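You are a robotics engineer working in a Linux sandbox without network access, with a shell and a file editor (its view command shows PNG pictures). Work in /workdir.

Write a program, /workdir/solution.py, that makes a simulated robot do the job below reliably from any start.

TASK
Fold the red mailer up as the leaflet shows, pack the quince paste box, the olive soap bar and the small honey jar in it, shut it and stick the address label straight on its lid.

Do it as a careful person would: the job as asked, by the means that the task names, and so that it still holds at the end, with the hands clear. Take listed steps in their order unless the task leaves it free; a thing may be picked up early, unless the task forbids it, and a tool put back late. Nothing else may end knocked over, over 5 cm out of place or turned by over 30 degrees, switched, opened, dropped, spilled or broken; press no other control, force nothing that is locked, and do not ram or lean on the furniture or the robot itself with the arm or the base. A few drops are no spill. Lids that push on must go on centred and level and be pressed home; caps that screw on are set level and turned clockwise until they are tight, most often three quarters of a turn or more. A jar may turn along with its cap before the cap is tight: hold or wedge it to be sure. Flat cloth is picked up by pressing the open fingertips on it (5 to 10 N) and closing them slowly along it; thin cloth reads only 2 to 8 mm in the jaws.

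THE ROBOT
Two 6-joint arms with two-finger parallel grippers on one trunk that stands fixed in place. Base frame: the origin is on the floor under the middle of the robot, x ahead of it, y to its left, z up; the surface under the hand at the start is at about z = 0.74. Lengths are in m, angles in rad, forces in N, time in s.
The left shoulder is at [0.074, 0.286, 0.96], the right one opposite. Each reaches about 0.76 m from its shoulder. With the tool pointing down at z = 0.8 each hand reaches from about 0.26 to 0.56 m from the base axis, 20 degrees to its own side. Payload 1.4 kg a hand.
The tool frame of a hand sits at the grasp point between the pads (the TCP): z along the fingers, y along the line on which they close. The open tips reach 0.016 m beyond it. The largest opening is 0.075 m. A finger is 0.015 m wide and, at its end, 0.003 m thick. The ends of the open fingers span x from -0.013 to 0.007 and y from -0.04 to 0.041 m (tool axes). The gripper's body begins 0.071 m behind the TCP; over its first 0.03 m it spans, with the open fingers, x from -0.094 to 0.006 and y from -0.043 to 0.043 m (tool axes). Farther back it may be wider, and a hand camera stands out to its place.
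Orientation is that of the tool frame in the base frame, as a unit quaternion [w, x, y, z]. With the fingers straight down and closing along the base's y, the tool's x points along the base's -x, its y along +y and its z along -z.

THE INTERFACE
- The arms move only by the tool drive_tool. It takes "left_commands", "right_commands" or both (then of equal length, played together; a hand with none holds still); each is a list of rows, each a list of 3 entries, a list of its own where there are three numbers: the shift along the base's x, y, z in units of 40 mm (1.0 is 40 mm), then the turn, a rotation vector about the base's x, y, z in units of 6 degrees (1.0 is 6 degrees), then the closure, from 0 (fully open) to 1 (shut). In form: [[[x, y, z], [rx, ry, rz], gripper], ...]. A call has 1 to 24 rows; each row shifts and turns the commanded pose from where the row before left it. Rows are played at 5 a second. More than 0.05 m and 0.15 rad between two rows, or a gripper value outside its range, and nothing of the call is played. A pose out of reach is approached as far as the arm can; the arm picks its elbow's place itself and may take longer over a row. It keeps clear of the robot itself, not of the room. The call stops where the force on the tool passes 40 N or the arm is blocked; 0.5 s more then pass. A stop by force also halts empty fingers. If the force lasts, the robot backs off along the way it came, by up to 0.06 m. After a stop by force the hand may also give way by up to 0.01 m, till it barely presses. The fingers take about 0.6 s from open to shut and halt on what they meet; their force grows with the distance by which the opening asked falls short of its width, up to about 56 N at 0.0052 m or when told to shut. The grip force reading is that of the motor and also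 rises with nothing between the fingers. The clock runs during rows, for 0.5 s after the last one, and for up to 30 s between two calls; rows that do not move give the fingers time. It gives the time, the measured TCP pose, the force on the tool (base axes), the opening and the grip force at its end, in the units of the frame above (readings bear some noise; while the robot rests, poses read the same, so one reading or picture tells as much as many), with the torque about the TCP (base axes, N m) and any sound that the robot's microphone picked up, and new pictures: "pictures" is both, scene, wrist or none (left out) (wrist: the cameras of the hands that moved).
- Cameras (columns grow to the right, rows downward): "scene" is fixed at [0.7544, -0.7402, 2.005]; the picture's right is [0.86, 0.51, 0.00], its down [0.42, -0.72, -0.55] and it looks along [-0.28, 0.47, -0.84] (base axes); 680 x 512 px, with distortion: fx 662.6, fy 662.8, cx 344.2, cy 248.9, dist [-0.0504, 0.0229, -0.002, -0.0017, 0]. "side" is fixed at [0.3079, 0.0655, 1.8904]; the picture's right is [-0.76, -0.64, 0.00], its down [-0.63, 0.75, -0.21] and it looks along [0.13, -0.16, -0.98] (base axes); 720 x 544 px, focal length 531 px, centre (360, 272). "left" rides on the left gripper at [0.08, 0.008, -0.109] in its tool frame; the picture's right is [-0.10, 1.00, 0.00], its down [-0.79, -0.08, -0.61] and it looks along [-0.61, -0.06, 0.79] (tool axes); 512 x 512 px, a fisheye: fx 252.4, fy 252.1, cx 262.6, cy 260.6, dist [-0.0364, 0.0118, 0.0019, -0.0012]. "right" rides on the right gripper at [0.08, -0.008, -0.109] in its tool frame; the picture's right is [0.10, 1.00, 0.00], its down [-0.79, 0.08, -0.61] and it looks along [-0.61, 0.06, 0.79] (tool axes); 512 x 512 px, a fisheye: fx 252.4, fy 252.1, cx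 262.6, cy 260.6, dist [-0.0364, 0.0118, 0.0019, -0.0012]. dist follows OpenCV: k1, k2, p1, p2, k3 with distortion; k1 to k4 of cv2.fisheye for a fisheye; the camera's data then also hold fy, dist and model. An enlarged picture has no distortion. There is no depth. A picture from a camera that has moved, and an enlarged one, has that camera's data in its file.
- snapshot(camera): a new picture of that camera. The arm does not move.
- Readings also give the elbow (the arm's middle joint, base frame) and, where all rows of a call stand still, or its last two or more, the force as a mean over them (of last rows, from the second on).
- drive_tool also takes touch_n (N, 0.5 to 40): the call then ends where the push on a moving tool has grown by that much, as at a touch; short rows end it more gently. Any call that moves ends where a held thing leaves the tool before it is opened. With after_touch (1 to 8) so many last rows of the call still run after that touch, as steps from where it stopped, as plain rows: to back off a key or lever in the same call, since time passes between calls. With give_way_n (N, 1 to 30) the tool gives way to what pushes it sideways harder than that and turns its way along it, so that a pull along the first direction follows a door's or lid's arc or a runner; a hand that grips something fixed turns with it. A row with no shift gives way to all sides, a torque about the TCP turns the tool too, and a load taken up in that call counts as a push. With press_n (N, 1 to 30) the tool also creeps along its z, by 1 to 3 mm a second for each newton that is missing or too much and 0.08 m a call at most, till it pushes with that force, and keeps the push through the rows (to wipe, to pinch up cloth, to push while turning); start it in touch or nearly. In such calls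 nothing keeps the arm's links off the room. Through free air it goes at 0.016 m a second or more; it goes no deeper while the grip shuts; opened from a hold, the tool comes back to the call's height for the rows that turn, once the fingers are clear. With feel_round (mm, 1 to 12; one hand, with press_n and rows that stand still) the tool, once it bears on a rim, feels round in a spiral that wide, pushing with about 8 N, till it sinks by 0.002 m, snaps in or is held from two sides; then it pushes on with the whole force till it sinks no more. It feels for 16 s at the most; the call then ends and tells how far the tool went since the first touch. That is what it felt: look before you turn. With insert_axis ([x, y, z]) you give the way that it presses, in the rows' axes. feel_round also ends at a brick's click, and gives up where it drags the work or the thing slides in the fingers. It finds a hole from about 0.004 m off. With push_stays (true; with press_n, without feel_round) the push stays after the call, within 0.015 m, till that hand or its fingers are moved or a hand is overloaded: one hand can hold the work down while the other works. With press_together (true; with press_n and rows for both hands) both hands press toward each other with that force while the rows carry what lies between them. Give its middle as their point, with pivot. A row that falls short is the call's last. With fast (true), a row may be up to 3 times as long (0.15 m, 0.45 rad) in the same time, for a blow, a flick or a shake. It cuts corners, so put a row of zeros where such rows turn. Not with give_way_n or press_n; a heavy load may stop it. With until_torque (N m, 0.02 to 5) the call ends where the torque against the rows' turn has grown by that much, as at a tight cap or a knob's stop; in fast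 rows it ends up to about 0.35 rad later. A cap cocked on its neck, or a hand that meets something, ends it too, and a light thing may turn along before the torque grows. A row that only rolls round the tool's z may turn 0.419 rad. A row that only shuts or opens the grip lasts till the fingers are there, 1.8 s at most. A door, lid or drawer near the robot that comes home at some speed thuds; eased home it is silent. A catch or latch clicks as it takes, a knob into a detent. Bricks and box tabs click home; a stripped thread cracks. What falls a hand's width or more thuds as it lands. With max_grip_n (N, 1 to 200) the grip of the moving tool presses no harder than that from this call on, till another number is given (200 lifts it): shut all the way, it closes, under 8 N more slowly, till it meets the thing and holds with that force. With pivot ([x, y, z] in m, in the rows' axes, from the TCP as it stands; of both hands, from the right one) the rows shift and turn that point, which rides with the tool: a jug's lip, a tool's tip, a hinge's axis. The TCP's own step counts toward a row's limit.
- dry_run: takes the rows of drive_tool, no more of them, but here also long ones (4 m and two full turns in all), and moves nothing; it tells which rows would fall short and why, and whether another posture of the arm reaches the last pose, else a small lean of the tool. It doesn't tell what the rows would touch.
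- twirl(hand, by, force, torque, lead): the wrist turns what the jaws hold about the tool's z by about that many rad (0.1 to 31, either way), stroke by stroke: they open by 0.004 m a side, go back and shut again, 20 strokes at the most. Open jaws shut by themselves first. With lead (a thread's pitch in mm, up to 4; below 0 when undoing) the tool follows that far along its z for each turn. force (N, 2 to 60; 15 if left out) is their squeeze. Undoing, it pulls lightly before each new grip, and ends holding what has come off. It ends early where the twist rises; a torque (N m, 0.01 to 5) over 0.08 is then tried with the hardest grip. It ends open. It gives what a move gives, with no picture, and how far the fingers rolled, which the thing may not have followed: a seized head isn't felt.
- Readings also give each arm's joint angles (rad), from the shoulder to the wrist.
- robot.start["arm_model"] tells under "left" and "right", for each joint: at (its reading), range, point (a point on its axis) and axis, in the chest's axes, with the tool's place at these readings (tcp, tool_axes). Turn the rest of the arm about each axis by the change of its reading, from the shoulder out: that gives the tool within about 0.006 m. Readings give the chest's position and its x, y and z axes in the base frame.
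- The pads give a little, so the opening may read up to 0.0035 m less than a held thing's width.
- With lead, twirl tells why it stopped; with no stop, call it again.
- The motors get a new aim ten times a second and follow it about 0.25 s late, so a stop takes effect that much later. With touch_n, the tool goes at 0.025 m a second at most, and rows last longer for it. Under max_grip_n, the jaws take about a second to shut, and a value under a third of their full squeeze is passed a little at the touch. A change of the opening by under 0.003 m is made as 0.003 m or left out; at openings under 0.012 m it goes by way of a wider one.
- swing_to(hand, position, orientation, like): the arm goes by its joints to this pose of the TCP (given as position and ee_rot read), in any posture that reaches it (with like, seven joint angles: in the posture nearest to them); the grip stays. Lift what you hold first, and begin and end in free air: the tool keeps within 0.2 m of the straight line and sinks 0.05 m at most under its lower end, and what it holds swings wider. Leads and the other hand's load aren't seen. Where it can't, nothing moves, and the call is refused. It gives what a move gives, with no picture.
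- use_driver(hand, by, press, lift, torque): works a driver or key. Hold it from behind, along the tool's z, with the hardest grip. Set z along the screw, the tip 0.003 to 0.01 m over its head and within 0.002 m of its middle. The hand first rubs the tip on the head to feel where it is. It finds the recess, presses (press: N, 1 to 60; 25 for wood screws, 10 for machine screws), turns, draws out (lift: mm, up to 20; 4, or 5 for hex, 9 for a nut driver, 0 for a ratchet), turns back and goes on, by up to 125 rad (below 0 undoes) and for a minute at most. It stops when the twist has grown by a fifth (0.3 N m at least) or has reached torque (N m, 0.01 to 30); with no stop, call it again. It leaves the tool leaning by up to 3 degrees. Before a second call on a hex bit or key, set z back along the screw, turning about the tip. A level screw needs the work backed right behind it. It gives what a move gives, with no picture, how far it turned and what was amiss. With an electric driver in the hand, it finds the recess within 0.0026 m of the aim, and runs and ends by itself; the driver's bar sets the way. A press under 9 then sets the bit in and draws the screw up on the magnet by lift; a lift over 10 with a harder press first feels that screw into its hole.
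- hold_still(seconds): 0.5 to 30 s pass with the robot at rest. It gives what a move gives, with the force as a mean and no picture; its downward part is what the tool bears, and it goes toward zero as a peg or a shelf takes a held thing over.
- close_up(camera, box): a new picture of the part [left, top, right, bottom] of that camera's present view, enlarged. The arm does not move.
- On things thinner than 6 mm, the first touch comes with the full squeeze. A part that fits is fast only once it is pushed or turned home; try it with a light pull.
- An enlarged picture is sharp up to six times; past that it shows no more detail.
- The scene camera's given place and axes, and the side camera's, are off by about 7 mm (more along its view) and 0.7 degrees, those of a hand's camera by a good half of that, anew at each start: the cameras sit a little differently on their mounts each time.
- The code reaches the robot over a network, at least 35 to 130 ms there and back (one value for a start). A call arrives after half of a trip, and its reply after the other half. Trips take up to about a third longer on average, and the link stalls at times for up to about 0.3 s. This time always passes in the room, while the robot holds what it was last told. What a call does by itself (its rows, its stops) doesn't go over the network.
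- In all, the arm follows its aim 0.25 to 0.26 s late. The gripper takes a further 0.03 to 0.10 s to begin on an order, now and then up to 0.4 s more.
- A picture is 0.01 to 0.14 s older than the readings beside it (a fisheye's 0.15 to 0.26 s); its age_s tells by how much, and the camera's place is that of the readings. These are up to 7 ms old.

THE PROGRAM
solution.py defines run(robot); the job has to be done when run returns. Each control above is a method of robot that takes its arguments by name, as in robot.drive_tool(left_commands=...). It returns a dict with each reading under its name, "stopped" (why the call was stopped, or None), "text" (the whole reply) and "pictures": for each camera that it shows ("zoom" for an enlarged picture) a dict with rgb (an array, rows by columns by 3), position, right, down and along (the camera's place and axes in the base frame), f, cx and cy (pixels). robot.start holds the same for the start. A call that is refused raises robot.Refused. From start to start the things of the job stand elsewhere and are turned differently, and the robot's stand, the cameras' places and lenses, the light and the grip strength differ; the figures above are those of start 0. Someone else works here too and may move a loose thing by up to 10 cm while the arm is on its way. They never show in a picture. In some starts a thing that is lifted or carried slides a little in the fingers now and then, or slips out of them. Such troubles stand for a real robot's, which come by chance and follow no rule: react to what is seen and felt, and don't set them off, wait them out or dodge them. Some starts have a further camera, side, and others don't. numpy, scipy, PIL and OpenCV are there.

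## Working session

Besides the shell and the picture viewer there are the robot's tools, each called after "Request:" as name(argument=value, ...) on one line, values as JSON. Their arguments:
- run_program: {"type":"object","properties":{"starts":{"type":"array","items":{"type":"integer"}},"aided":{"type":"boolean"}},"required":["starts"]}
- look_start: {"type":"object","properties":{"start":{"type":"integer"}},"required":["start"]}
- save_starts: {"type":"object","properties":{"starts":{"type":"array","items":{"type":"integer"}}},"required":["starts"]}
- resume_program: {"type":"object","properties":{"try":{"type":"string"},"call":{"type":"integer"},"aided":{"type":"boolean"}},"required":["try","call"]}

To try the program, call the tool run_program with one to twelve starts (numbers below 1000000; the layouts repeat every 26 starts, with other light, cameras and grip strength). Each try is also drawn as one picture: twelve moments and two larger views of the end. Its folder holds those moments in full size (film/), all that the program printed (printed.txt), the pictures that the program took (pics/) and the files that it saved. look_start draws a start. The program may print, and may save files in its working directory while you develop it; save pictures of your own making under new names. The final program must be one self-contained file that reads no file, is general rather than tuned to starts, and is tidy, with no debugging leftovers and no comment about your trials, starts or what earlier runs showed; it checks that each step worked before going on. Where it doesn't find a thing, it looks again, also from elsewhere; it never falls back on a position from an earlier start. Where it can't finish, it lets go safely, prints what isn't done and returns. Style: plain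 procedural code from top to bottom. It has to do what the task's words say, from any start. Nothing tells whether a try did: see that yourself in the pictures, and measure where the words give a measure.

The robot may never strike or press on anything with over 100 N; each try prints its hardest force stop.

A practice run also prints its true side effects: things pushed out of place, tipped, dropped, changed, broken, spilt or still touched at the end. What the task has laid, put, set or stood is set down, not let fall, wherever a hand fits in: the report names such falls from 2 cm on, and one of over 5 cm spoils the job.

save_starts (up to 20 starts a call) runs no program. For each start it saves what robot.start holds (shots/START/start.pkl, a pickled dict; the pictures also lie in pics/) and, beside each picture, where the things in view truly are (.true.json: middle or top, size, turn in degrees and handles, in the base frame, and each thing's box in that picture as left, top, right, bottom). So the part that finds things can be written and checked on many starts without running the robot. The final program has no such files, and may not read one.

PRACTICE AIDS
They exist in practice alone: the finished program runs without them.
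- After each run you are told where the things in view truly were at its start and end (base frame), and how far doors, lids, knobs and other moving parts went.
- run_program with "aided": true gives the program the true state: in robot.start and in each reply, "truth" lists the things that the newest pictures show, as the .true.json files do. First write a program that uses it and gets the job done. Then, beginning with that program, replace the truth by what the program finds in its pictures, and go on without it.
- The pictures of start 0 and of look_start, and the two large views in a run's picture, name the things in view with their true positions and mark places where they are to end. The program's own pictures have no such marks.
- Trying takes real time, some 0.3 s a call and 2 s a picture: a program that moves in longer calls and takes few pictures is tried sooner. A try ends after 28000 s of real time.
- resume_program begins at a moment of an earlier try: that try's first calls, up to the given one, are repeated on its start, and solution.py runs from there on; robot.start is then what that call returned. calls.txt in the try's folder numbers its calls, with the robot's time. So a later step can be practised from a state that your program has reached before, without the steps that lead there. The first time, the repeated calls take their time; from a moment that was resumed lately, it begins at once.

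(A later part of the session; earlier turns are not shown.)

```bash
cd /workdir; ls; ls src dev; wc -l src/*; cat src/a_core.py
```

```text
build.py
dev
geo.py
ov.py
pics
runs
shots
solution.py
src
start0
dev:
__pycache__
b1.py
body.pkl
cal6.pkl
core.py
d1.py
d10.py
d2.py
d3.py
d4.py
d5.py
d6.py
d7.py
d8.py
d9.py
dbg.py
dry.py
err6.pkl
exp_carry.py
exp_walls.py
exp_walls2.py
fold.py
g1.py
g2.py
g3.py
g4.py
g5.py
g6.py
geom.py
har.py
kin.py
label.py
lay.py
lg.py
mont.py
o1.py
prog.py
rb.py
rect.py
rv.py
show.py
shut.py
shut_ok073.py
shut_old1.py
shut_old2.py
t1.py
t2.py
t3.py
t4.py
t5.py
t6.py
t7.py
t8.py
t9.py
v1.py
v2.py
v3.py
vis.py

src:
a_core.py
b_vision.py
c_flat.py
d_goods.py
e_fold.py
f_shut.py
h_run.py
  385 src/a_core.py
  343 src/b_vision.py
  140 src/c_flat.py
  221 src/d_goods.py
  454 src/e_fold.py
  202 src/f_shut.py
   47 src/h_run.py
 1792 total
import re

import cv2
import numpy as np
from scipy.ndimage import map_coordinates
from scipy.optimize import least_squares
from scipy.spatial.transform import Rotation

HANDS = ('left', 'right')
OTHER = dict(left='right', right='left')
OUT = dict(left=-1, right=1)
TABLE = 0.74
MM = 1e-3
X, Y, Z = np.eye(3)
S = {}


class Trouble(Exception):
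    """The job cannot go on."""


class Balked(Exception):
    """A step did not go as planned and has to be begun again."""


# ---------------------------------------------------------------- geometry

def vec(*parts):
    return np.array(parts, float)


def unit(v):
    return np.asarray(v, float) / np.linalg.norm(v)


def cross(a, b):
    return np.stack([a[..., 1] * b[..., 2] - a[..., 2] * b[..., 1],
                     a[..., 2] * b[..., 0] - a[..., 0] * b[..., 2],
                     a[..., 0] * b[..., 1] - a[..., 1] * b[..., 0]], -1)


def turn(v):
    """Rotation matrix of a rotation vector."""
    return cv2.Rodrigues(np.asarray(v, float))[0]


def turn_of(R):
    return Rotation.from_matrix(R).as_rotvec()


def about(axis, degrees):
    return turn(np.asarray(axis, float) * np.radians(degrees))


def nearest_rotation(M):
    u, _, vt = np.linalg.svd(M)
    return u @ vt


def wrap(degrees, period=360.0):
    return (degrees + period / 2) % period - period / 2


def heading(degrees):
    return vec(np.cos(np.radians(degrees)), np.sin(np.radians(degrees)))


def bearing(v):
    return np.degrees(np.arctan2(v[1], v[0]))


def tool_axes(along, closing):
    """Tool orientation with the fingers along one direction, closing along another."""
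    z = unit(along)
    y = unit(closing - z * (z @ closing))
    return np.column_stack([cross(y, z), y, z])


def down(yaw=0.0, lean=0.0, roll=0.0):
    """Fingers down, the back of the hand toward yaw; lean swings the tips that way, roll to its left."""
    return about(Z, yaw) @ about(X, roll) @ about(Y, -lean) @ np.diag([-1.0, 1.0, -1.0])


# ---------------------------------------------------------------- arm model

JOINTS = [0, 1, 3, 4, 5, 6]
STIFFNESS = vec(80, 80, 80, 10, 10, 10)
BACKLASH = vec(2.1, 1.4, 0.8, 1.6, 2.1, 4.1) * 1e-3
SAG = vec(0, 3.5, 0, 9.0, 9.0, 0) * 1e-3
LAG_UP = vec(6.5, 23, 12.5, 18, 16, 15) * 1e-3
LAG_DOWN = vec(3.5, 20.5, 21, 14, 15, 14) * 1e-3
# An arm's errors are its joints' offsets, its foot's turn and shift, and its camera's shift and turn.
USUAL_ERRORS = np.r_[np.zeros(6), 0, -0.02, 0, 0, 0, -0.003, np.zeros(6)]
ERROR_SPREAD = np.repeat([0.008, 0.04, 0.009, 0.006, 0.004, 0.005], 3)


def new_arm(start, hand):
    model, chest = start['arm_model'][hand], np.array(start['chest position'])
    axes = np.array(model['axis'])[JOINTS]
    low, high = np.array(model['range'])[JOINTS].T
    arm = dict(hand=hand, at=np.array(model['at'])[JOINTS], low=low, high=high,
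               points=np.array(model['point'])[JOINTS] + chest,
               axes=axes / np.linalg.norm(axes, axis=1)[:, None],
               tcp=np.array(model['tcp']) + chest, R=nearest_rotation(np.array(model['tool_axes']).T),
               errors=USUAL_ERRORS, way=np.zeros(6), trim=np.zeros(6), grip=0.0, push=np.zeros(3), twist=np.zeros(3))
    arm['aim'] = np.array(start[hand + '_joint angles'])[JOINTS]
    arm['sent'] = arm['aim'].copy()
    arm['goal'] = true_chain(arm, arm['aim'])[:2]
    return arm


def chain(arm, q):
    """Tool pose, joint points and joint axes of the ideal arm."""
    R, t = np.eye(3), np.zeros(3)
    points, axes = np.empty((6, 3)), np.empty((6, 3))
    for i in range(6):
        points[i], axes[i] = R @ arm['points'][i] + t, R @ arm['axes'][i]
        R = R @ turn(arm['axes'][i] * (q[i] - arm['at'][i]))
        t = points[i] - R @ arm['points'][i]
    return R @ arm['tcp'] + t, R @ arm['R'], points, axes


def true_chain(arm, q, way=None, errors=None):
    """The same for the real arm, with its joint offsets, backlash, sag and mounting error."""
    errors = arm['errors'] if errors is None else errors
    way = arm['way'] if way is None else way
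    p, R, points, axes = chain(arm, q)
    weight = (axes * cross(p + R @ vec(-0.044, 0, -0.1) - points, -9.0 * Z)).sum(1)
    p, R, points, axes = chain(arm, q + errors[:6] - BACKLASH * way + SAG * weight)
    B, foot = turn(errors[6:9]), arm['points'][0]
    shift = foot + errors[9:12] - B @ foot
    return B @ p + shift, B @ R, points @ B.T + shift, axes @ B.T


def solve_joints(arm, p, R, seed=None):
    """Joint readings at which the real tool has this pose, and by how far it is missed."""
    q = (arm['aim'] if seed is None else seed).copy()
    for _ in range(30):
        at, axes_now, points, axes = true_chain(arm, q)
        miss = np.r_[p - at, 0.1 * turn_of(R @ axes_now.T)]
        if np.linalg.norm(miss) < 1e-4:
            break
        J = np.vstack([cross(axes, at - points).T, 0.1 * axes.T])
        free = np.ones(6, bool)
        for _ in range(2):
            step = free * (J.T @ np.linalg.solve((J * free) @ J.T + 2e-5 * np.eye(6), miss))
            free &= ~(((q <= arm['low'] + 0.0301) & (step < 0)) | ((q >= arm['high'] - 0.0301) & (step > 0)))
        moved = np.clip(q + step * min(1.0, 0.4 / (np.abs(step).max() + 1e-9)), arm['low'] + 0.03, arm['high'] - 0.03)
        if np.abs(moved - q).max() < 1e-4:
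            break
        q = moved
    return q, np.linalg.norm(miss)


def joints(hand):
    return np.array(S['reading'][hand + '_joint angles'])[JOINTS]


def pose(hand):
    """Where the tool really is."""
    return true_chain(S[hand], joints(hand))[:2]


def aimed(hand):
    """Where the tool was last told to be."""
    return S[hand]['goal']


def width(hand):
    return S['reading'][hand + '_gripper_width']


def force(hand):
    return np.array(S['reading'].get(hand + '_mean force', S['reading'][hand + '_ft_force']))


# ---------------------------------------------------------------- moving

TIP = vec(-0.002, 0, 0.014)
EYE = vec(0.08, 0, -0.109)


def order(arm, goal, push, twist):
    """Motor order that brings the tool to a pose against the joints' friction and adds a push and twist there."""
    q = solve_joints(arm, *goal)[0]
    way = np.clip(arm['way'] + (q - arm['aim']) / 0.004, -1, 1)
    arm['trim'] = arm['trim'] * np.exp(-np.abs(q - arm['aim']) / 0.1 - np.abs(way - arm['way']))
    q = q + BACKLASH * (way - arm['way'])
    arm.update(aim=q, way=way, goal=goal, push=push, twist=twist)
    p, _, points, axes = true_chain(arm, q)
    lag = way * np.where(way > 0, LAG_UP, LAG_DOWN)
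    wanted = q + lag + arm['trim'] + (cross(axes, p - points) @ push + axes @ twist) / STIFFNESS
    return np.clip(wanted, arm['low'] + 0.002, arm['high'] - 0.002)


def send(orders, grips, carrying=False, **options):
    """Plays joint orders of one or both arms as rows of drive_tool."""
    aims, rows = {hand: [] for hand in orders}, {hand: [] for hand in orders}
    for i in range(len(next(iter(orders.values())))):
        parts = 1
        for hand in orders:
            p0, R0 = chain(S[hand], S[hand]['sent'])[:2]
            p1, R1 = chain(S[hand], orders[hand][i])[:2]
            size = max(np.linalg.norm(p1 - p0) / 0.046, np.linalg.norm(turn_of(R1 @ R0.T)) / 0.14)
            parts = max(parts, int(np.ceil(size)))
        for hand in orders:
            p0, R0 = chain(S[hand], S[hand]['sent'])[:2]
            for q in np.linspace(S[hand]['sent'], orders[hand][i], parts + 1)[1:]:
                p1, R1 = chain(S[hand], q)[:2]
                aims[hand].append(q)
                rows[hand].append([((p1 - p0) / 0.04).tolist(), (np.degrees(turn_of(R1 @ R0.T)) / 6).tolist(),
                                   float(np.clip(grips[hand][i], 0, 1))])
                p0, R0 = p1, R1
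            S[hand]['sent'], S[hand]['grip'] = orders[hand][i], grips[hand][i]
    count = len(next(iter(rows.values())))
    for i in range(0, count, 24):
        extra = {key: value for key, value in options.items() if key != 'pictures' or i + 24 >= count}
        S['reading'] = S['robot'].drive_tool(**{hand + '_commands': rows[hand][i:i + 24] for hand in rows}, **extra)
        stop = S['reading']['stopped'] or ''
        if 'left the tool' in stop and not carrying:
            row = re.search(r'row (\d+)', stop)
            done = min(i + (int(row[1]) if row else 24), count - 1)
            orders = {hand: aims[hand][done:] if hand in aims else [S[hand]['sent']] * (count - done) for hand in HANDS}
            grips = {hand: [r[2] for r in rows[hand][done:]] if hand in rows else [S[hand]['grip']] * (count - done)
                     for hand in HANDS}
            for hand in HANDS:
                S[hand]['sent'] = joints(hand)
            return send(orders, grips, **options)
        if stop or any(hand + ' hand out of reach' in S['reading']['text'] for hand in orders):
            for hand in HANDS if stop else orders:
                start_afresh(hand, told=bool(stop))
            raise Balked('the arm was held up')


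def start_afresh(hand, told):
    """After a stop or a row that fell short: makes the measured pose the commanded one."""
    if not told:
        S['reading'] = S['robot'].swing_to(hand=hand, position=S['reading'][hand + '_position'],
                                           orientation=S['reading'][hand + '_ee_rot'])
    S[hand].update(sent=joints(hand), aim=joints(hand), goal=pose(hand), way=np.zeros(6), trim=np.zeros(6),
                   push=np.zeros(3), twist=np.zeros(3))


def way_point(p=None, R=None, grip=None, push=None, at=TIP, twist=None):
    """Brings the point at (tool axes) to p and pushes with it; what is left out stays as it is."""
    return dict(p=p, R=R, grip=grip, push=push, at=at, twist=twist)


def follow(paths, speed=0.12, rest=1, late=False, **options):
    """Moves one or both tools in step through their way points, in straight lines."""
    orders, grips = {hand: [] for hand in paths}, {hand: [] for hand in paths}
    for i in range(max(len(path) for path in paths.values())):
        legs, count = {}, 1
        for hand, path in paths.items():
            if i >= len(path):
                continue
            arm, at = S[hand], path[i]['at']
            p, R = arm['goal']
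            a = dict(p=p + R @ at, R=R, grip=(grips[hand] or [arm['grip']])[-1], push=arm['push'], twist=arm['twist'])
            b = {**a, **{key: value for key, value in path[i].items() if value is not None}}
            if path[i]['push'] is not None and path[i]['twist'] is None:
                b['twist'] = cross(b['R'] @ at, b['push'])
            legs[hand] = a, b, turn_of(b['R'] @ R.T)
            size = max(np.linalg.norm(b['p'] - a['p']), 0.25 * np.linalg.norm(legs[hand][2]))
            count = max(count, int(np.ceil(max(size / (0.2 * speed), np.linalg.norm(b['push'] - a['push']) / 6) - 0.01)))
        for t in np.arange(1, count + 1) / count:
            for hand in paths:
                if hand not in legs:
                    orders[hand].append((orders[hand] or [S[hand]['sent']])[-1])
                    grips[hand].append((grips[hand] or [S[hand]['grip']])[-1])
                    continue
                a, b, spin = legs[hand]
                now = {key: a[key] + t * (b[key] - a[key]) for key in ('p', 'grip', 'push', 'twist')}
                R = turn(t * spin) @ a['R']
                orders[hand].append(order(S[hand], (now['p'] - R @ b['at'], R), now['push'], now['twist']))
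                grips[hand].append(now['grip'])
    for hand in paths:
        orders[hand] += orders[hand][-1:] * rest
        grips[hand] += grips[hand][-1:] * rest
        if late:
            grips[hand] = [S[hand]['grip']] + grips[hand][:-2] + grips[hand][-1:]
    return send(orders, grips, **options)


def move(hand, p=None, R=None, grip=None, push=None, at=TIP, **options):
    return follow({hand: [way_point(p, R, grip, push, at)]}, **options)


def settle(*hands, within=0.001, tries=3):
    """Takes out what friction has left of the error, in free air."""
    for _ in range(tries):
        orders = {}
        for hand in hands:
            arm = S[hand]
            if np.linalg.norm(pose(hand)[0] - aimed(hand)[0]) < within:
                continue
            error = arm['aim'] - joints(hand)
            back = (np.abs(error) > 0.0025) & (error * arm['way'] < 0)
            arm['trim'] = np.where(back, 0.0, arm['trim'] + error * (error * arm['way'] >= 0))
            arm['way'] = np.where(back, np.sign(error), arm['way'])
            arm['trim'] -= back * 0.15 * arm['way'] * LAG_UP
            arm['aim'] = solve_joints(arm, *arm['goal'])[0]
            orders[hand] = [order(arm, arm['goal'], arm['push'], arm['twist'])] * 2
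        if not orders:
            return
        send(orders, {hand: [S[hand]['grip']] * 2 for hand in orders})


def tip(hand, at=TIP):
    p, R = pose(hand)
    return p + R @ at


def closure(opening):
    return 1 - opening / 75.0


def corner(lean):
    """The lowest point of the fingertips when the hand leans by so much."""
    return vec(np.interp(lean, [-4, 4], [-0.009, 0.006]), 0, 0.014)


def azimuth(hand, p):
    return bearing(p - S[hand]['points'][0])


def distance(hand, p):
    return np.linalg.norm((p - S[hand]['points'][0])[:2])


def reach(hand, p, R, at=TIP):
    """Joint readings for this pose, or None."""
    seed = vec(np.radians(azimuth(hand, p)) * S[hand]['axes'][0][2], 0.5, 1.4, 1.2, 1.57, 0)
    q, miss = solve_joints(S[hand], p - R @ at, R, seed)
    return q if miss < 1e-3 else None


def margin(hand, p, R, at=TIP):
    """Degrees that the tightest joint has left in this pose; below 0 where the arm cannot or may not go there."""
    q = reach(hand, p, R, at)
    camera = p + R @ (vec(0.08, 0, -0.115) - at)
    if q is None or (camera[0] < 0.207 and camera[2] < 0.94):
        return -1.0
    return np.degrees(np.minimum(q - S[hand]['low'], S[hand]['high'] - q).min())


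def balls(hand, q):
    """Hand and forearm as spheres: centres and radii."""
    p, R, points, _ = true_chain(S[hand], q)
    on_tool = np.array([(-44, 0, -90), (-25, 0, -40), (-2, 0, 6), (80, 0, -115), (-64, 65, -45), (-64, -65, -45)]) * MM
    centres = np.vstack([p + on_tool @ R.T, points[3:], np.linspace(points[3], points[2], 6)[1:]])
    return centres, vec(30, 18, 5, 28, 10, 10, 62, 47, 50, 30, 30, 30, 30, 45) * MM


def clearance(hand, q, other=None):
    """Gap between the two arms."""
    a, radii_a = balls(hand, q)
    b, radii_b = balls(OTHER[hand], S[OTHER[hand]]['aim'] if other is None else other)
    return (np.linalg.norm(a[:, None] - b, axis=2) - radii_a[:, None] - radii_b).min()


def route(hand, point):
    """Way points to a way point, with the wrist turning the way that its joints allow."""
    arm, at = S[hand], point['at']
    q = reach(hand, point['p'], point['R'], at)
    if q is None:
        raise Balked('a pose is out of reach')
    p, R = aimed(hand)
    p = p + R @ at
    count = int(np.abs(q - arm['aim']).max() / 0.4) + 1
    return [way_point(p + t * (point['p'] - p), true_chain(arm, arm['aim'] + t * (q - arm['aim']))[1] if t < 1 else point['R'],
                      point['grip'], 0 * Z, at) for t in np.arange(1, count + 1) / count]


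def go_to(points, rest=0, **options):
    """Moves one or both hands through free air."""
    follow({hand: route(hand, point) for hand, point in points.items()}, speed=0.22, rest=rest, **options)


def travel(hand, p, R, grip=None, at=TIP, **options):
    go_to({hand: way_point(p, R, grip, at=at)}, **options)


def stow(*hands):
    go_to({hand: way_point(vec(0.33, -0.3 * OUT[hand], 0.92), down(0)) for hand in hands})
```

```bash
cd /workdir; cat src/e_fold.py
```

```text
# ---------------------------------------------------------------- keeping track of the mailer

def angle(name):
    return S['mailer'][SLOT[name]]


def lookout(hand):
    """The way point from which a hand looks at the mailer, clear of the other arm."""
    R, middle = down(35 * OUT[hand], 25), spot(*MIDDLE / 2)
    for aside in 0.2, 0.24, 0.28, 0.32:
        eye = vec(np.clip(middle[0] - 0.17, 0.22, 0.33), np.clip(middle[1], -0.05, 0.15) - aside * OUT[hand], 1.09)
        point = way_point(eye - R @ (EYE - TIP), R, 0)
        if not S['holder'] or clearance(hand, reach(hand, point['p'], R)) > 0.05:
            break
    return point


def measure_mailer(views, expected, slots, wide=False):
    """Fits the mailer's state to views, first by its outline and then by its edges. The creases in slots may have any angle."""
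    steps = np.r_[0.02, 0.02, 5, [8.0 * (slot in slots) for slot in SLOT.values()]]
    spread = np.r_[0.01, 0.01, 3, [10 if slot in slots else 4 if abs(expected[slot]) > 3 else 0.5 for slot in SLOT.values()]]
    outline = outline_score(views)
    score = lambda state: outline(state) - len(views) * np.abs(state - expected)[3:].sum() / 2
    shifts = [(x, y, yaw) for x in (-0.07, 0, 0.07) for y in (-0.07, 0, 0.07) for yaw in (-25, 0, 25)] if wide else [(0, 0, 0)]
    state = max((climb(score, np.r_[expected[:3] + shift, expected[3:]], steps * (np.arange(len(steps)) < 3), 2) for shift in shifts),
                key=lambda result: result[1])[0]
    fit = None
    for _ in range(2):
        before = state
        for slot in slots:
            trials = np.r_[state[slot], expected[slot], -45:125:15]
            state = max((np.r_[state[:slot], trial, state[slot + 1:]] for trial in trials), key=score)
        if fit is None or np.abs(state - before).max() > 12:
            fit = fit_mailer(views, climb(score, state, steps, 3)[0], spread)
            state, outline = fit['state'], outline_score(fit['views'])
    return fit


def observe(expected=None):
    """Looks at the mailer with the free hands. expected tells the creases that were worked on, and their likely angles."""
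    hands, state = [hand for hand in HANDS if hand != S['holder']], S['mailer'].copy()
    slots = [SLOT[name] for name in expected or {}]
    state[slots] = list((expected or {}).values())
    for wide in False, True, True:
        go_to({hand: lookout(hand) for hand in hands}, rest=2)
        fit = measure_mailer([photograph(hand) for hand in hands], state, slots, wide)
        stow(*hands)
        if fit['fitting'] > 40 * len(hands) and fit['share'] > 0.55:
            S['mailer'] = fit['state']
            return
        slots = [slot for slot in SLOT.values() if abs(state[slot]) > 3 or slot in slots] if wide else slots
    raise Trouble('the mailer is not in the shape that it should have')


def back_off():
    """Lets go, draws the hands back the way that they point and puts them away."""
    S['holder'] = None
    for hand in HANDS:
        p, R = tip(hand), pose(hand)[1]
        opening = min(75, width(hand) / MM + 15 * (width(hand) > 0.001))
        follow({hand: [way_point(p, R, closure(opening), 0 * Z)]}, rest=3, max_grip_n=200)
        for point in p - 0.06 * R[:, 2], vec(*(p - 0.08 * R[:, 2])[:2], 1.0):
            if p[2] < 0.99 and margin(hand, point, R) > 1:
                move(hand, point, rest=0)
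    stow(*HANDS)


def persist(what, done, step, *arguments, tries=4):
    """Repeats a step till it shows to be done."""
    for _ in range(tries):
        if done():
            return
        try:
            step(*arguments)
        except Balked:
            back_off()
            observe({name: angle(name) for name in SLOT})
    if not done():
        raise Trouble(what)


# ---------------------------------------------------------------- laying the flat blank ready

# Points of the blank's rim (mm) at which a finger can push it round, with the way into the card there.
CATCHES = [((205, -56.2), (0, 1)), ((128, 158), (-0.82, 0.57)), ((82, 266), (-1, 0)), ((-140, 113), (0.48, -0.87)),
           ((-205, 56.2), (0, -1)), ((-151.5, -90), (1, 0)), ((112, -121), (0, 1))]


def stroke(hand, pivot, holder, point, inward, spin):
    """As much of the way of a finger that pushes the blank round a pivot as its arm can go."""
    path = []
    for degrees in np.linspace(0, spin, int(abs(spin) / 7) + 2) if (point - 0.02 * inward)[0] > 0.345 else ():
        p, push = pivot + about(Z, degrees) @ (point - 0.005 * inward - pivot), about(Z, degrees) @ inward
        R, at = outward(hand, p)
        q = reach(hand, p + 0.01 * Z, R, at)
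        if p[0] < 0.27 or q is None or clearance(hand, q, holder) < 0.025 or push @ R[:, 0] < -0.5:
            break
        path.append((p, R, push, degrees))
    return path


def turn_blank(spin):
    """One hand pins the blank's middle while the other pushes its rim round."""
    hand, pivot, mirror = 'left' if spin > 0 else 'right', spot(*MIDDLE), vec(np.sign(spin), 1, 1)
    R, at = outward(OTHER[hand], pivot, 30)
    holder = reach(OTHER[hand], pivot, R, at)
    path = max((stroke(hand, pivot, holder, spot(*vec(*point, 0) * mirror), way(*vec(*inward, 0) * mirror), spin)
                for point, inward in CATCHES), key=len)
    if len(path) < 2:
        raise Trouble('the blank cannot be turned')
    press_on(OTHER[hand], pivot + 0.003 * Z, R, 4, at)
    start = path[0][0] - 0.026 * path[0][2]
    travel(hand, start + 0.06 * Z, path[0][1], 1)
    follow({hand: [way_point(start + 0.01 * Z), way_point(start, push=-2 * Z)]}, speed=0.1)
    follow({hand: [way_point(p, R, push=2 * push - 2 * Z) for p, R, push, _ in path]}, speed=0.1)
    end, _, push, degrees = path[-1]
    follow({hand: [way_point(tip(hand) - 0.01 * push + 0.01 * Z, push=0 * Z), way_point(end + 0.07 * Z)],
            OTHER[hand]: [way_point(push=0 * Z, at=at), way_point(pivot + 0.07 * Z, at=at)]}, speed=0.15, rest=0)
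    S['mailer'][2] += degrees
    S['mailer'][:2] += (pivot - spot(*MIDDLE))[:2]


def blank_offset():
    """How far the blank's middle has to move, and how far the blank has to turn."""
    return vec(*S['stages']['flat'], TABLE) + MIDDLE * MM - spot(*MIDDLE), wrap(-S['mailer'][2])


def blank_ready():
    shift, spin = blank_offset()
    return np.linalg.norm(shift) < 0.015 and abs(spin) < 5


def move_blank():
    shift, spin = blank_offset()
    if np.linalg.norm(shift) > 0.03 or abs(spin) < 5:
        shift *= min(1, 0.12 / np.linalg.norm(shift))
        slide('left' if spot(*MIDDLE)[1] + shift[1] / 2 > 0 else 'right', spot(*MIDDLE) + 0.003 * Z, shift)
        S['mailer'][:2] += shift[:2]
    else:
        turn_blank(spin)
    observe()


# ---------------------------------------------------------------- the front and back walls

def lift_edge(hand, hinge, out, length, R):
    """Gives a flat flap a first bend: one finger pins its crease, the other takes its edge and rolls it up."""
    side, axis, opening = np.sign(R[:, 1] @ out), cross(out, Z), length + 0.01
    inner = corner(np.degrees(np.arcsin(-R[2, 0]))) - side * (opening / 2 + 0.0015) * Y
    pin = hinge - 0.0065 * out + 0.003 * Z
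    travel(hand, pin + 0.05 * Z, about(axis, -2.3) @ R, closure(opening / MM), inner)
    move(hand, pin + 0.008 * Z, at=inner, speed=0.1)
    settle(hand)
    follow({hand: [way_point(pin, at=inner), way_point(push=-20 * Z, at=inner + side * 0.008 * Y)]}, speed=0.04)
    inner = inner + side * 0.0025 * Y
    move(hand, pin, grip=1, at=inner, rest=3, max_grip_n=9)
    caught = width(hand) > length - 0.012
    if caught:
        follow({hand: [way_point(pin, about(axis, degrees) @ R, push=-20 * Z, at=inner) for degrees in (10, 25, 38)]})
        caught = width(hand) > length - 0.012
        follow({hand: [way_point(pin, about(axis, 16) @ R, push=-20 * Z, at=inner)]}, speed=0.15, rest=0)
    move(hand, pin + 0.002 * Z, push=0 * Z, at=inner)
    follow({hand: [way_point(grip=0, at=inner), way_point(pin + 0.02 * Z, at=inner), way_point(pin + 0.06 * Z, R, at=inner)]},
           max_grip_n=200, rest=0)
    return caught


def on_wall(end, x, radius, degrees, roll, moment=0.0):
    """The fingers on the outside of the back (end 1) or front (end -1) wall, so far from its crease."""
    c, s = heading(degrees)
    p = spot(x, end * (61.5 + radius * c + 4.5 * s), max(4, 1.5 + radius * s - 4.5 * c))
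    return way_point(p, held(0, 0, -end * roll), 1, way(0, -end * s, c) * moment / (radius * MM))


def overbend(hand, end, x, roll, top):
    """Presses a wall far past upright and keeps it there, so that it springs back to upright."""
    degrees = top - 6
    for _ in range(6):
        follow({hand: [on_wall(end, x, 52, degrees, roll, 0.75)]}, speed=0.08, rest=5)
        off = tip(hand) - spot(x, end * 61.5, 1.5)
        now = bearing((off @ way(0, end), off[2])) + np.degrees(0.0045 / np.hypot(off @ way(0, end), off[2]))
        degrees = min(degrees + 0.7 * max(0, top - now % 360), top + 25)


def under_tuck(back, lid, tuck, depth, roll, push=0.0):
    """The fingers under the tuck flap, so far in from its edge, with the creases up to there at these angles."""
    normal = heading(back + lid + tuck + 90)
    y, z = (61.5, 1.5) + 63 * heading(back) + 119.7 * heading(back + lid) + (55.7 - depth) * heading(back + lid + tuck) - 4.5 * normal
    return way_point(spot(0, y, max(z, 4)), held(0, 0, -roll), 1, way(0, *normal) * push)


def bend_tuck_and_front():
    expected = {}
    if angle('front') < 8:
        expected['front'] = 16 * lift_edge('right', spot(-30, -61.5), way(0, -1), 0.063, held(0, 22))
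        stow('right')
    if angle('tuck') < 8:
        expected['tuck'] = 14 * lift_edge('left', spot(0, 244.3), way(0, 1), 0.0557, held(0))
    observe(expected)


def raise_back_wall():
    """The right hand holds the base; the left lifts the lid by the tuck flap, then gets at the wall under it."""
    if angle('back') < 8:
        persist('the flaps do not come off the table', lambda: min(angle('tuck'), angle('front')) > 8, bend_tuck_and_front)
    wall = lambda *values: on_wall(1, 0, *values)
    press_on('right', spot(0, -42, 5), held(0, 0, 52), 16)
    travel('left', spot(0, 315, 50), held(0, 0, -45), 1)
    follow({'left': [wall(250, 3, 45)]}, speed=0.15, rest=0)
    follow({'left': [wall(248, 0, 45), wall(230, 0, 45)]}, speed=0.05, rest=0)
    follow({'left': [under_tuck(*values) for values in ((5, 5, 20, 14, 52, 0.5), (15, 13, 22, 28, 60, 1), (35, 28, 20, 28, 60, 1.5),
                                                        (55, 43, 20, 28, 60, 2), (68, 53, 20, 28, 55, 2))]})
    follow({'left': [under_tuck(55, 43, 20, 28, 60), under_tuck(35, 28, 20, 28, 65), under_tuck(20, 15, 18, 28, 65),
                     wall(130, 16, 65)]}, speed=0.2, rest=0)
    follow({'left': [wall(52, *values) for values in ((18, 65), (40, 65, 0.15), (65, 60, 0.25), (90, 50, 0.35), (110, 42, 0.5),
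                                                      (130, 35, 0.6))]}, speed=0.1, rest=0)
    overbend('left', 1, 0, 30, 166)
    follow({'left': [wall(52, 115, 40), wall(52, 90, 50), wall(52, 60, 60), wall(100, 40, 60),
                     way_point(spot(-40, 220, 110), held(0, 10, -45))]}, speed=0.15, rest=0)
    follow({'right': [way_point(push=0 * Z), way_point(spot(0, -42, 35)), way_point(spot(0, -110, 100))]}, rest=0)
    stow(*HANDS)
    observe({'back': 97, 'lid': -7, 'left back ear': -43, 'right back ear': -43})


def round_the_lid():
    """The left hand's way from behind the upright lid to over the base."""
    return [way_point(spot(-150, 170, 210), held(0, 25, -10), 1), way_point(spot(-150, -25, 210), held(0, 25, 10)),
            way_point(spot(-50, -25, 110))]


def raise_front_wall():
    if angle('front') < 8:
        return bend_tuck_and_front()
    wall = lambda *values: on_wall(-1, 25, *values)
    follow({'left': round_the_lid() + [way_point(spot(-50, -20, 70))]}, speed=0.22, rest=0)
    press_on('left', spot(-50, 20, 3), held(0, 25, 12), 16, corner(25), 0.027)
    travel('right', spot(25, -140, 50), held(0, 0, 45), 1)
    follow({'right': [wall(75, 10, 45)]}, speed=0.15, rest=0)
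    follow({'right': [wall(73, 0, 45), wall(54, 0, 45)]}, speed=0.05, rest=0)
    follow({'right': [wall(52, *values) for values in ((20, 50, 0.1), (40, 55, 0.15), (65, 55, 0.25), (90, 55, 0.3), (110, 55, 0.4),
                                                       (130, 55, 0.45))]}, speed=0.1, rest=0)
    overbend('right', -1, 25, 50, 170)
    follow({'right': [wall(52, 120, 50), wall(52, 90, 50), wall(60, 60, 45), wall(100, 60, 45)]}, speed=0.15, rest=0)
    follow({'left': [way_point(push=0 * Z), way_point(spot(-50, 10, 25))] + round_the_lid()[::-1]}, speed=0.18, rest=0)
    stow(*HANDS)
    observe({'front': 96, 'left front ear': -44, 'right front ear': -44})


def lies_at(stage):
    return np.linalg.norm(S['mailer'][:2] - S['stages'][stage]) < 0.016 and abs(wrap(S['mailer'][2] + 90)) < 7


def carry(stage):
    """Takes the mailer by its front wall and slides it to its place for a stage, with the lid away from the robot."""
    let_go_of_base()
    on_front = lambda z, opening: way_point(spot(0, -61.5 - 31.5 * heading(angle('front'))[0], z), held(0, 15), closure(opening))
    if wrap(S['mailer'][2]) > -45:
        follow({'left': round_the_lid()}, speed=0.22, rest=0)
    go_to({'left': on_front(100, 40)})
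    follow({'left': [on_front(33, 40)]}, speed=0.1)
    settle('left')
    move('left', grip=1, max_grip_n=15, rest=3)
    if not 0.0012 < width('left') < 0.007:
        raise Balked('the front wall is not in the fingers')
    start, path = S['mailer'][:3].copy(), []
    change = vec(*S['stages'][stage] - start[:2], wrap(-90 - start[2]))
    S['mailer'][SLOT['front']] = 90
    for share in np.linspace(0, 1, 10)[1:]:
        S['mailer'][:3] = start + share * change
        path.append(on_front(33, 0))
    follow({'left': path}, speed=0.12)
    settle('left')
    follow({'left': [on_front(33, 30)]}, max_grip_n=200)
    follow({'left': [on_front(120, 30)]}, rest=0)
    observe()


# ---------------------------------------------------------------- the ears and the side walls
# s is measured from the mailer's middle out to the side of the hand in question.

def at_side(hand, s, y, z):
    return spot(OUT[hand] * s, y, z)


def side_way(hand, v):
    return way(OUT[hand] * v[0], v[1], v[2])


def mirrored(hand, yaw=0, lean=0, roll=0):
    return held(90 + OUT[hand] * yaw, lean, OUT[hand] * roll)


def on_base(hand, z, press=0.0, s=52, y=-4):
    return way_point(at_side(hand, s, y, z), mirrored(hand, -18, 30, 7), 1, -press * Z, corner(30))


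def let_go_of_base():
    hand, S['holder'] = S['holder'], None
    if hand:
        follow({hand: [on_base(hand, 5), on_base(hand, 40, y=-8), on_base(hand, 110, s=62, y=-20), on_base(hand, 130, s=170, y=-25)]},
               speed=0.15, rest=0)
        stow(hand)


def hold_base(hand):
    """Presses the base to the table with this hand, and sees where that has left the mailer."""
    if S['holder'] != hand:
        if S['holder']:
            let_go_of_base()
            observe()
        go_to({hand: on_base(hand, 110, s=62, y=-20)})
        follow({hand: [on_base(hand, 40, y=-8), on_base(hand, 12), on_base(hand, 5), on_base(hand, 5, 20)]})
        S['holder'] = hand
        observe()


def bend_inner_wall(hand):
    let_go_of_base()
    caught = lift_edge(hand, at_side(hand, 168, -5, 0), way(OUT[hand], 0), 0.0603, mirrored(hand, 0, 30))
    travel(hand, at_side(hand, 200, -20, 120), mirrored(hand, 0, 20, 10), 1)
    observe({hand + ' inner': 14 * caught})


def on_ear(hand, end, degrees, attitude, push=0.0, off=0.0):
    """The fingers on the outside of a back (end 1) or front (end -1) ear that is turned in by so much."""
    c, s = heading(np.clip(angle('back' if end > 0 else 'front'), 80, 90))
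    up, inward = vec(0, end * c, s), vec(0, -end * s, c)
    c, s = heading(degrees)
    normal = inward * c - X * s
    p = vec(95, end * 61.5, 1.5) + 25 * up + 37 * (X * c + inward * s) - (off + 6) * normal
    return way_point(at_side(hand, *p), mirrored(hand, *attitude), 1, side_way(hand, normal) * push)


def ears_in(hand):
    return min(angle(hand + ' front ear'), angle(hand + ' back ear')) > 65


def fold_ears(hand):
    """Sweeps the ears of one side in, each far past square."""
    hold_base(OTHER[hand])
    front, back = (lambda *values, **options: on_ear(hand, -1, *values, **options),
                   lambda *values, **options: on_ear(hand, 1, *values, **options))
    free = lambda s, y, z, attitude: way_point(at_side(hand, s, y, z), mirrored(hand, *attitude), 1, 0 * Z)
    if angle(hand + ' front ear') <= 65:
        go_to({hand: free(135, -128, 95, (-42, 0, 45))})
        follow({hand: [free(118, -126, 27, (-42, 0, 45)), front(-30, (-45, 0, 45)), front(-5, (-45, 0, 43)),
                       front(25, (-42, 0, 40), 0.3), front(60, (-25, 0, 40), 0.5), front(90, (-15, 3, 42), 1),
                       front(120, (-10, 5, 37), 1), front(150, (-8, 6, 33), 1)]}, rest=12)
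        follow({hand: [front(120, (-10, 5, 37)), front(90, (-12, 5, 42), off=8), free(135, -15, 50, (-8, 8, 42))]}, speed=0.18, rest=0)
    if angle(hand + ' back ear') <= 65:
        go_to({hand: free(175, 0, 70, (-5, 15, 45))})
        follow({hand: [free(185, 126, 70, (-5, 24, 50)), free(120, 125, 28, (-5, 22, 50))]}, speed=0.18, rest=0)
        follow({hand: [back(-30, (-5, 16, 48)), back(-5, (-2, 13, 46)), back(25, (-2, 8, 42), 0.3), back(60, (-12, 3, 42), 0.5),
                       back(90, (-25, 0, 43), 1), back(120, (-40, 3, 42), 1), back(159, (-52, 5, 42), 1)]}, rest=12)
        follow({hand: [back(120, (-40, 0, 42)), back(90, (-25, 0, 45), off=8), free(135, 5, 60, (-20, 5, 42))]}, speed=0.18, rest=0)
    follow({hand: [free(200, 0, 95, (0, 15, 45))]}, speed=0.18, rest=0)
    observe({hand + ' front ear': 92, hand + ' back ear': 85})


def seat_ears(hand):
    """Draws the front and back walls upright by the ears, which stand too high for the side wall otherwise."""
    for end, name, R in (1, 'back', mirrored(hand, 0, 30, 5)), (-1, 'front', mirrored(hand, 0, 15, 12)):
        at = lambda y, z, opening, push=0 * Z: way_point(at_side(hand, 95, end * y, z), R, closure(opening), push)
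        if angle(name) < 77:
            go_to({hand: at(10, 100, 45)})
            follow({hand: [at(30, 65, 45), at(30, 40, 45)]}, speed=0.1, rest=0)
            follow({hand: [at(30, 40, 0)]}, rest=3, max_grip_n=6)
            follow({hand: [at(24, 29, 0, way(0, -end, -4))]}, speed=0.04, rest=10)
            follow({hand: [at(24, 29, 45)]}, speed=0.05, rest=2, max_grip_n=200)
            follow({hand: [at(10, 100, 45)]}, speed=0.15, rest=0)
    observe({name: angle(name) for name in ('front', 'back')})


def fork(hand, s, z, opening, lean, roll, push=(0, 0)):
    """The hand over a side wall, placed by its inner finger."""
    return way_point(at_side(hand, s, -3, z), mirrored(hand, 0, lean, roll), closure(opening), side_way(hand, (push[0], 0, push[1])),
                     corner(lean) + OUT[hand] * opening / 2 * MM * Y)


def on_inner_wall(outer, curl, radius, off):
    """A point (s, z) off the back of the inner wall, and the way to push there; curl is its angle to the outer wall."""
    top, normal = np.interp(curl, (0, 60, 180), (0, 12, 90)), heading(outer + curl + 90)
    return (98.3, 1.5) + 63 * heading(outer) + 6.7 * heading(outer + top) + radius * heading(outer + curl) - off * normal, normal


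def straddle(hand, outer, curl, radius, height):
    """One finger curls the inner wall over while the other keeps the outer wall up."""
    p, normal = on_inner_wall(outer, curl, radius, 2.5)
    gap = (98.3, 1.5) + height * heading(outer) - 3 * heading(outer + 90) - p
    push = (45 + curl) / radius
    support = max(0, (170 - push * (p - (98.3, 1.5)) @ heading(outer + curl)) / height)
    return fork(hand, *p, np.linalg.norm(gap), 25, np.clip(-bearing(gap), 6, 58), push * normal + support * heading(outer + 90))


def roll_side(hand):
    """Gets under the side flap, raises it and rolls the inner wall over the ears."""
    go_to({hand: fork(hand, 250, 50, 0, 15, 45)})
    follow({hand: [fork(hand, 243, 12, 0, 15, 45)]}, speed=0.15, rest=0)
    follow({hand: [fork(hand, 241, 4, 0, 15, 45), fork(hand, 220, 4, 0, 15, 45)]}, speed=0.05, rest=0)
    path = []
    for outer, curl, radius, opening, roll, push in ((8, 20, 48, 0, 50, 0.5), (25, 28, 40, 0, 55, 1.2), (45, 34, 39, 0, 55, 1.2),
                                                     (65, 36, 39, 0, 48, 1.3), (66, 36, 39, 64, 48, 1.3)):
        p, normal = on_inner_wall(outer, curl, radius, 4.5)
        path.append(fork(hand, *p, opening, 25, roll, push * normal))
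    follow({hand: path[:-1]}, rest=0)
    lag = 0 * Z
    for point in path[-1:] + [straddle(hand, *values) for values in ((82, 40, 41, 45), (92, 52, 42, 45), (92, 75, 42, 42), (91, 100, 42, 40),
                                                                     (90, 125, 41, 37), (89, 150, 40, 33), (89, 168, 38, 29))]:
        follow({hand: [{**point, 'p': point['p'] + lag}]}, speed=0.07, late=True)
        lag = np.clip(lag - 0.7 * (tip(hand, point['at']) - point['p']), -0.015, 0.015)


def clicks():
    return sum(line.count('click') for line in S['reading']['text'].split('\n') if line.startswith('heard'))


def lock_side(hand):
    """Pinches the double wall together from its foot up and presses it down. Returns how many tabs were heard to click."""
    on_top = lambda z, opening, press=0: way_point(at_side(hand, 93, 0, z), mirrored(hand, 0, 25), closure(opening), -press * Z, corner(25))
    heard = 0
    follow({hand: [fork(hand, 68, 36, 34, 25, 6), fork(hand, 68, 5, 34, 25, 4, (0, -8))], OTHER[hand]: [on_base(OTHER[hand], 5, 9)]},
           speed=0.05, rest=2)
    for path, options in (([fork(hand, 70, 5, 32, 25, 4), fork(hand, 90, 5, 9, 25, 0), way_point(grip=1)], dict(rest=4)),
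                          ([fork(hand, 87, 5, 16, 25, 0), fork(hand, 87, 22, 16, 25, 0)], {}),
                          ([way_point(grip=1)], dict(rest=4)),
                          ([way_point(push=-16 * Z)], dict(rest=6, max_grip_n=7)),
                          ([way_point(push=0 * Z), way_point(grip=closure(26))], dict(rest=2, max_grip_n=200)),
                          ([on_top(20, 26), on_top(85, 26), on_top(80, 0)], dict(rest=3)),
                          ([on_top(67, 0), on_top(67, 0, 20)], dict(rest=3))):
        follow({hand: path}, speed=0.05, **options)
        heard += clicks()
    follow({hand: [on_top(67, 0), on_top(110, 0)]}, speed=0.1, rest=0)
    travel(hand, at_side(hand, 200, -25, 130), mirrored(hand, 0, 20, 10))
    return heard


def fold_side(hand):
    if angle(hand + ' outer') < 8 and angle(hand + ' inner') < 7:
        return bend_inner_wall(hand)
    if not ears_in(hand):
        return fold_ears(hand)
    hold_base(OTHER[hand])
    if min(angle('front'), angle('back')) < 77:
        seat_ears(hand)
    roll_side(hand)
    heard = lock_side(hand)
    let_go_of_base()
    observe({hand + ' outer': 90, hand + ' top': 92, hand + ' inner': 88})
    if heard and angle(hand + ' outer') > 80:
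        S['locked'].append(hand)
        for name in 'front', 'back', hand + ' front ear', hand + ' back ear':
            S['mailer'][SLOT[name]] = 90
```

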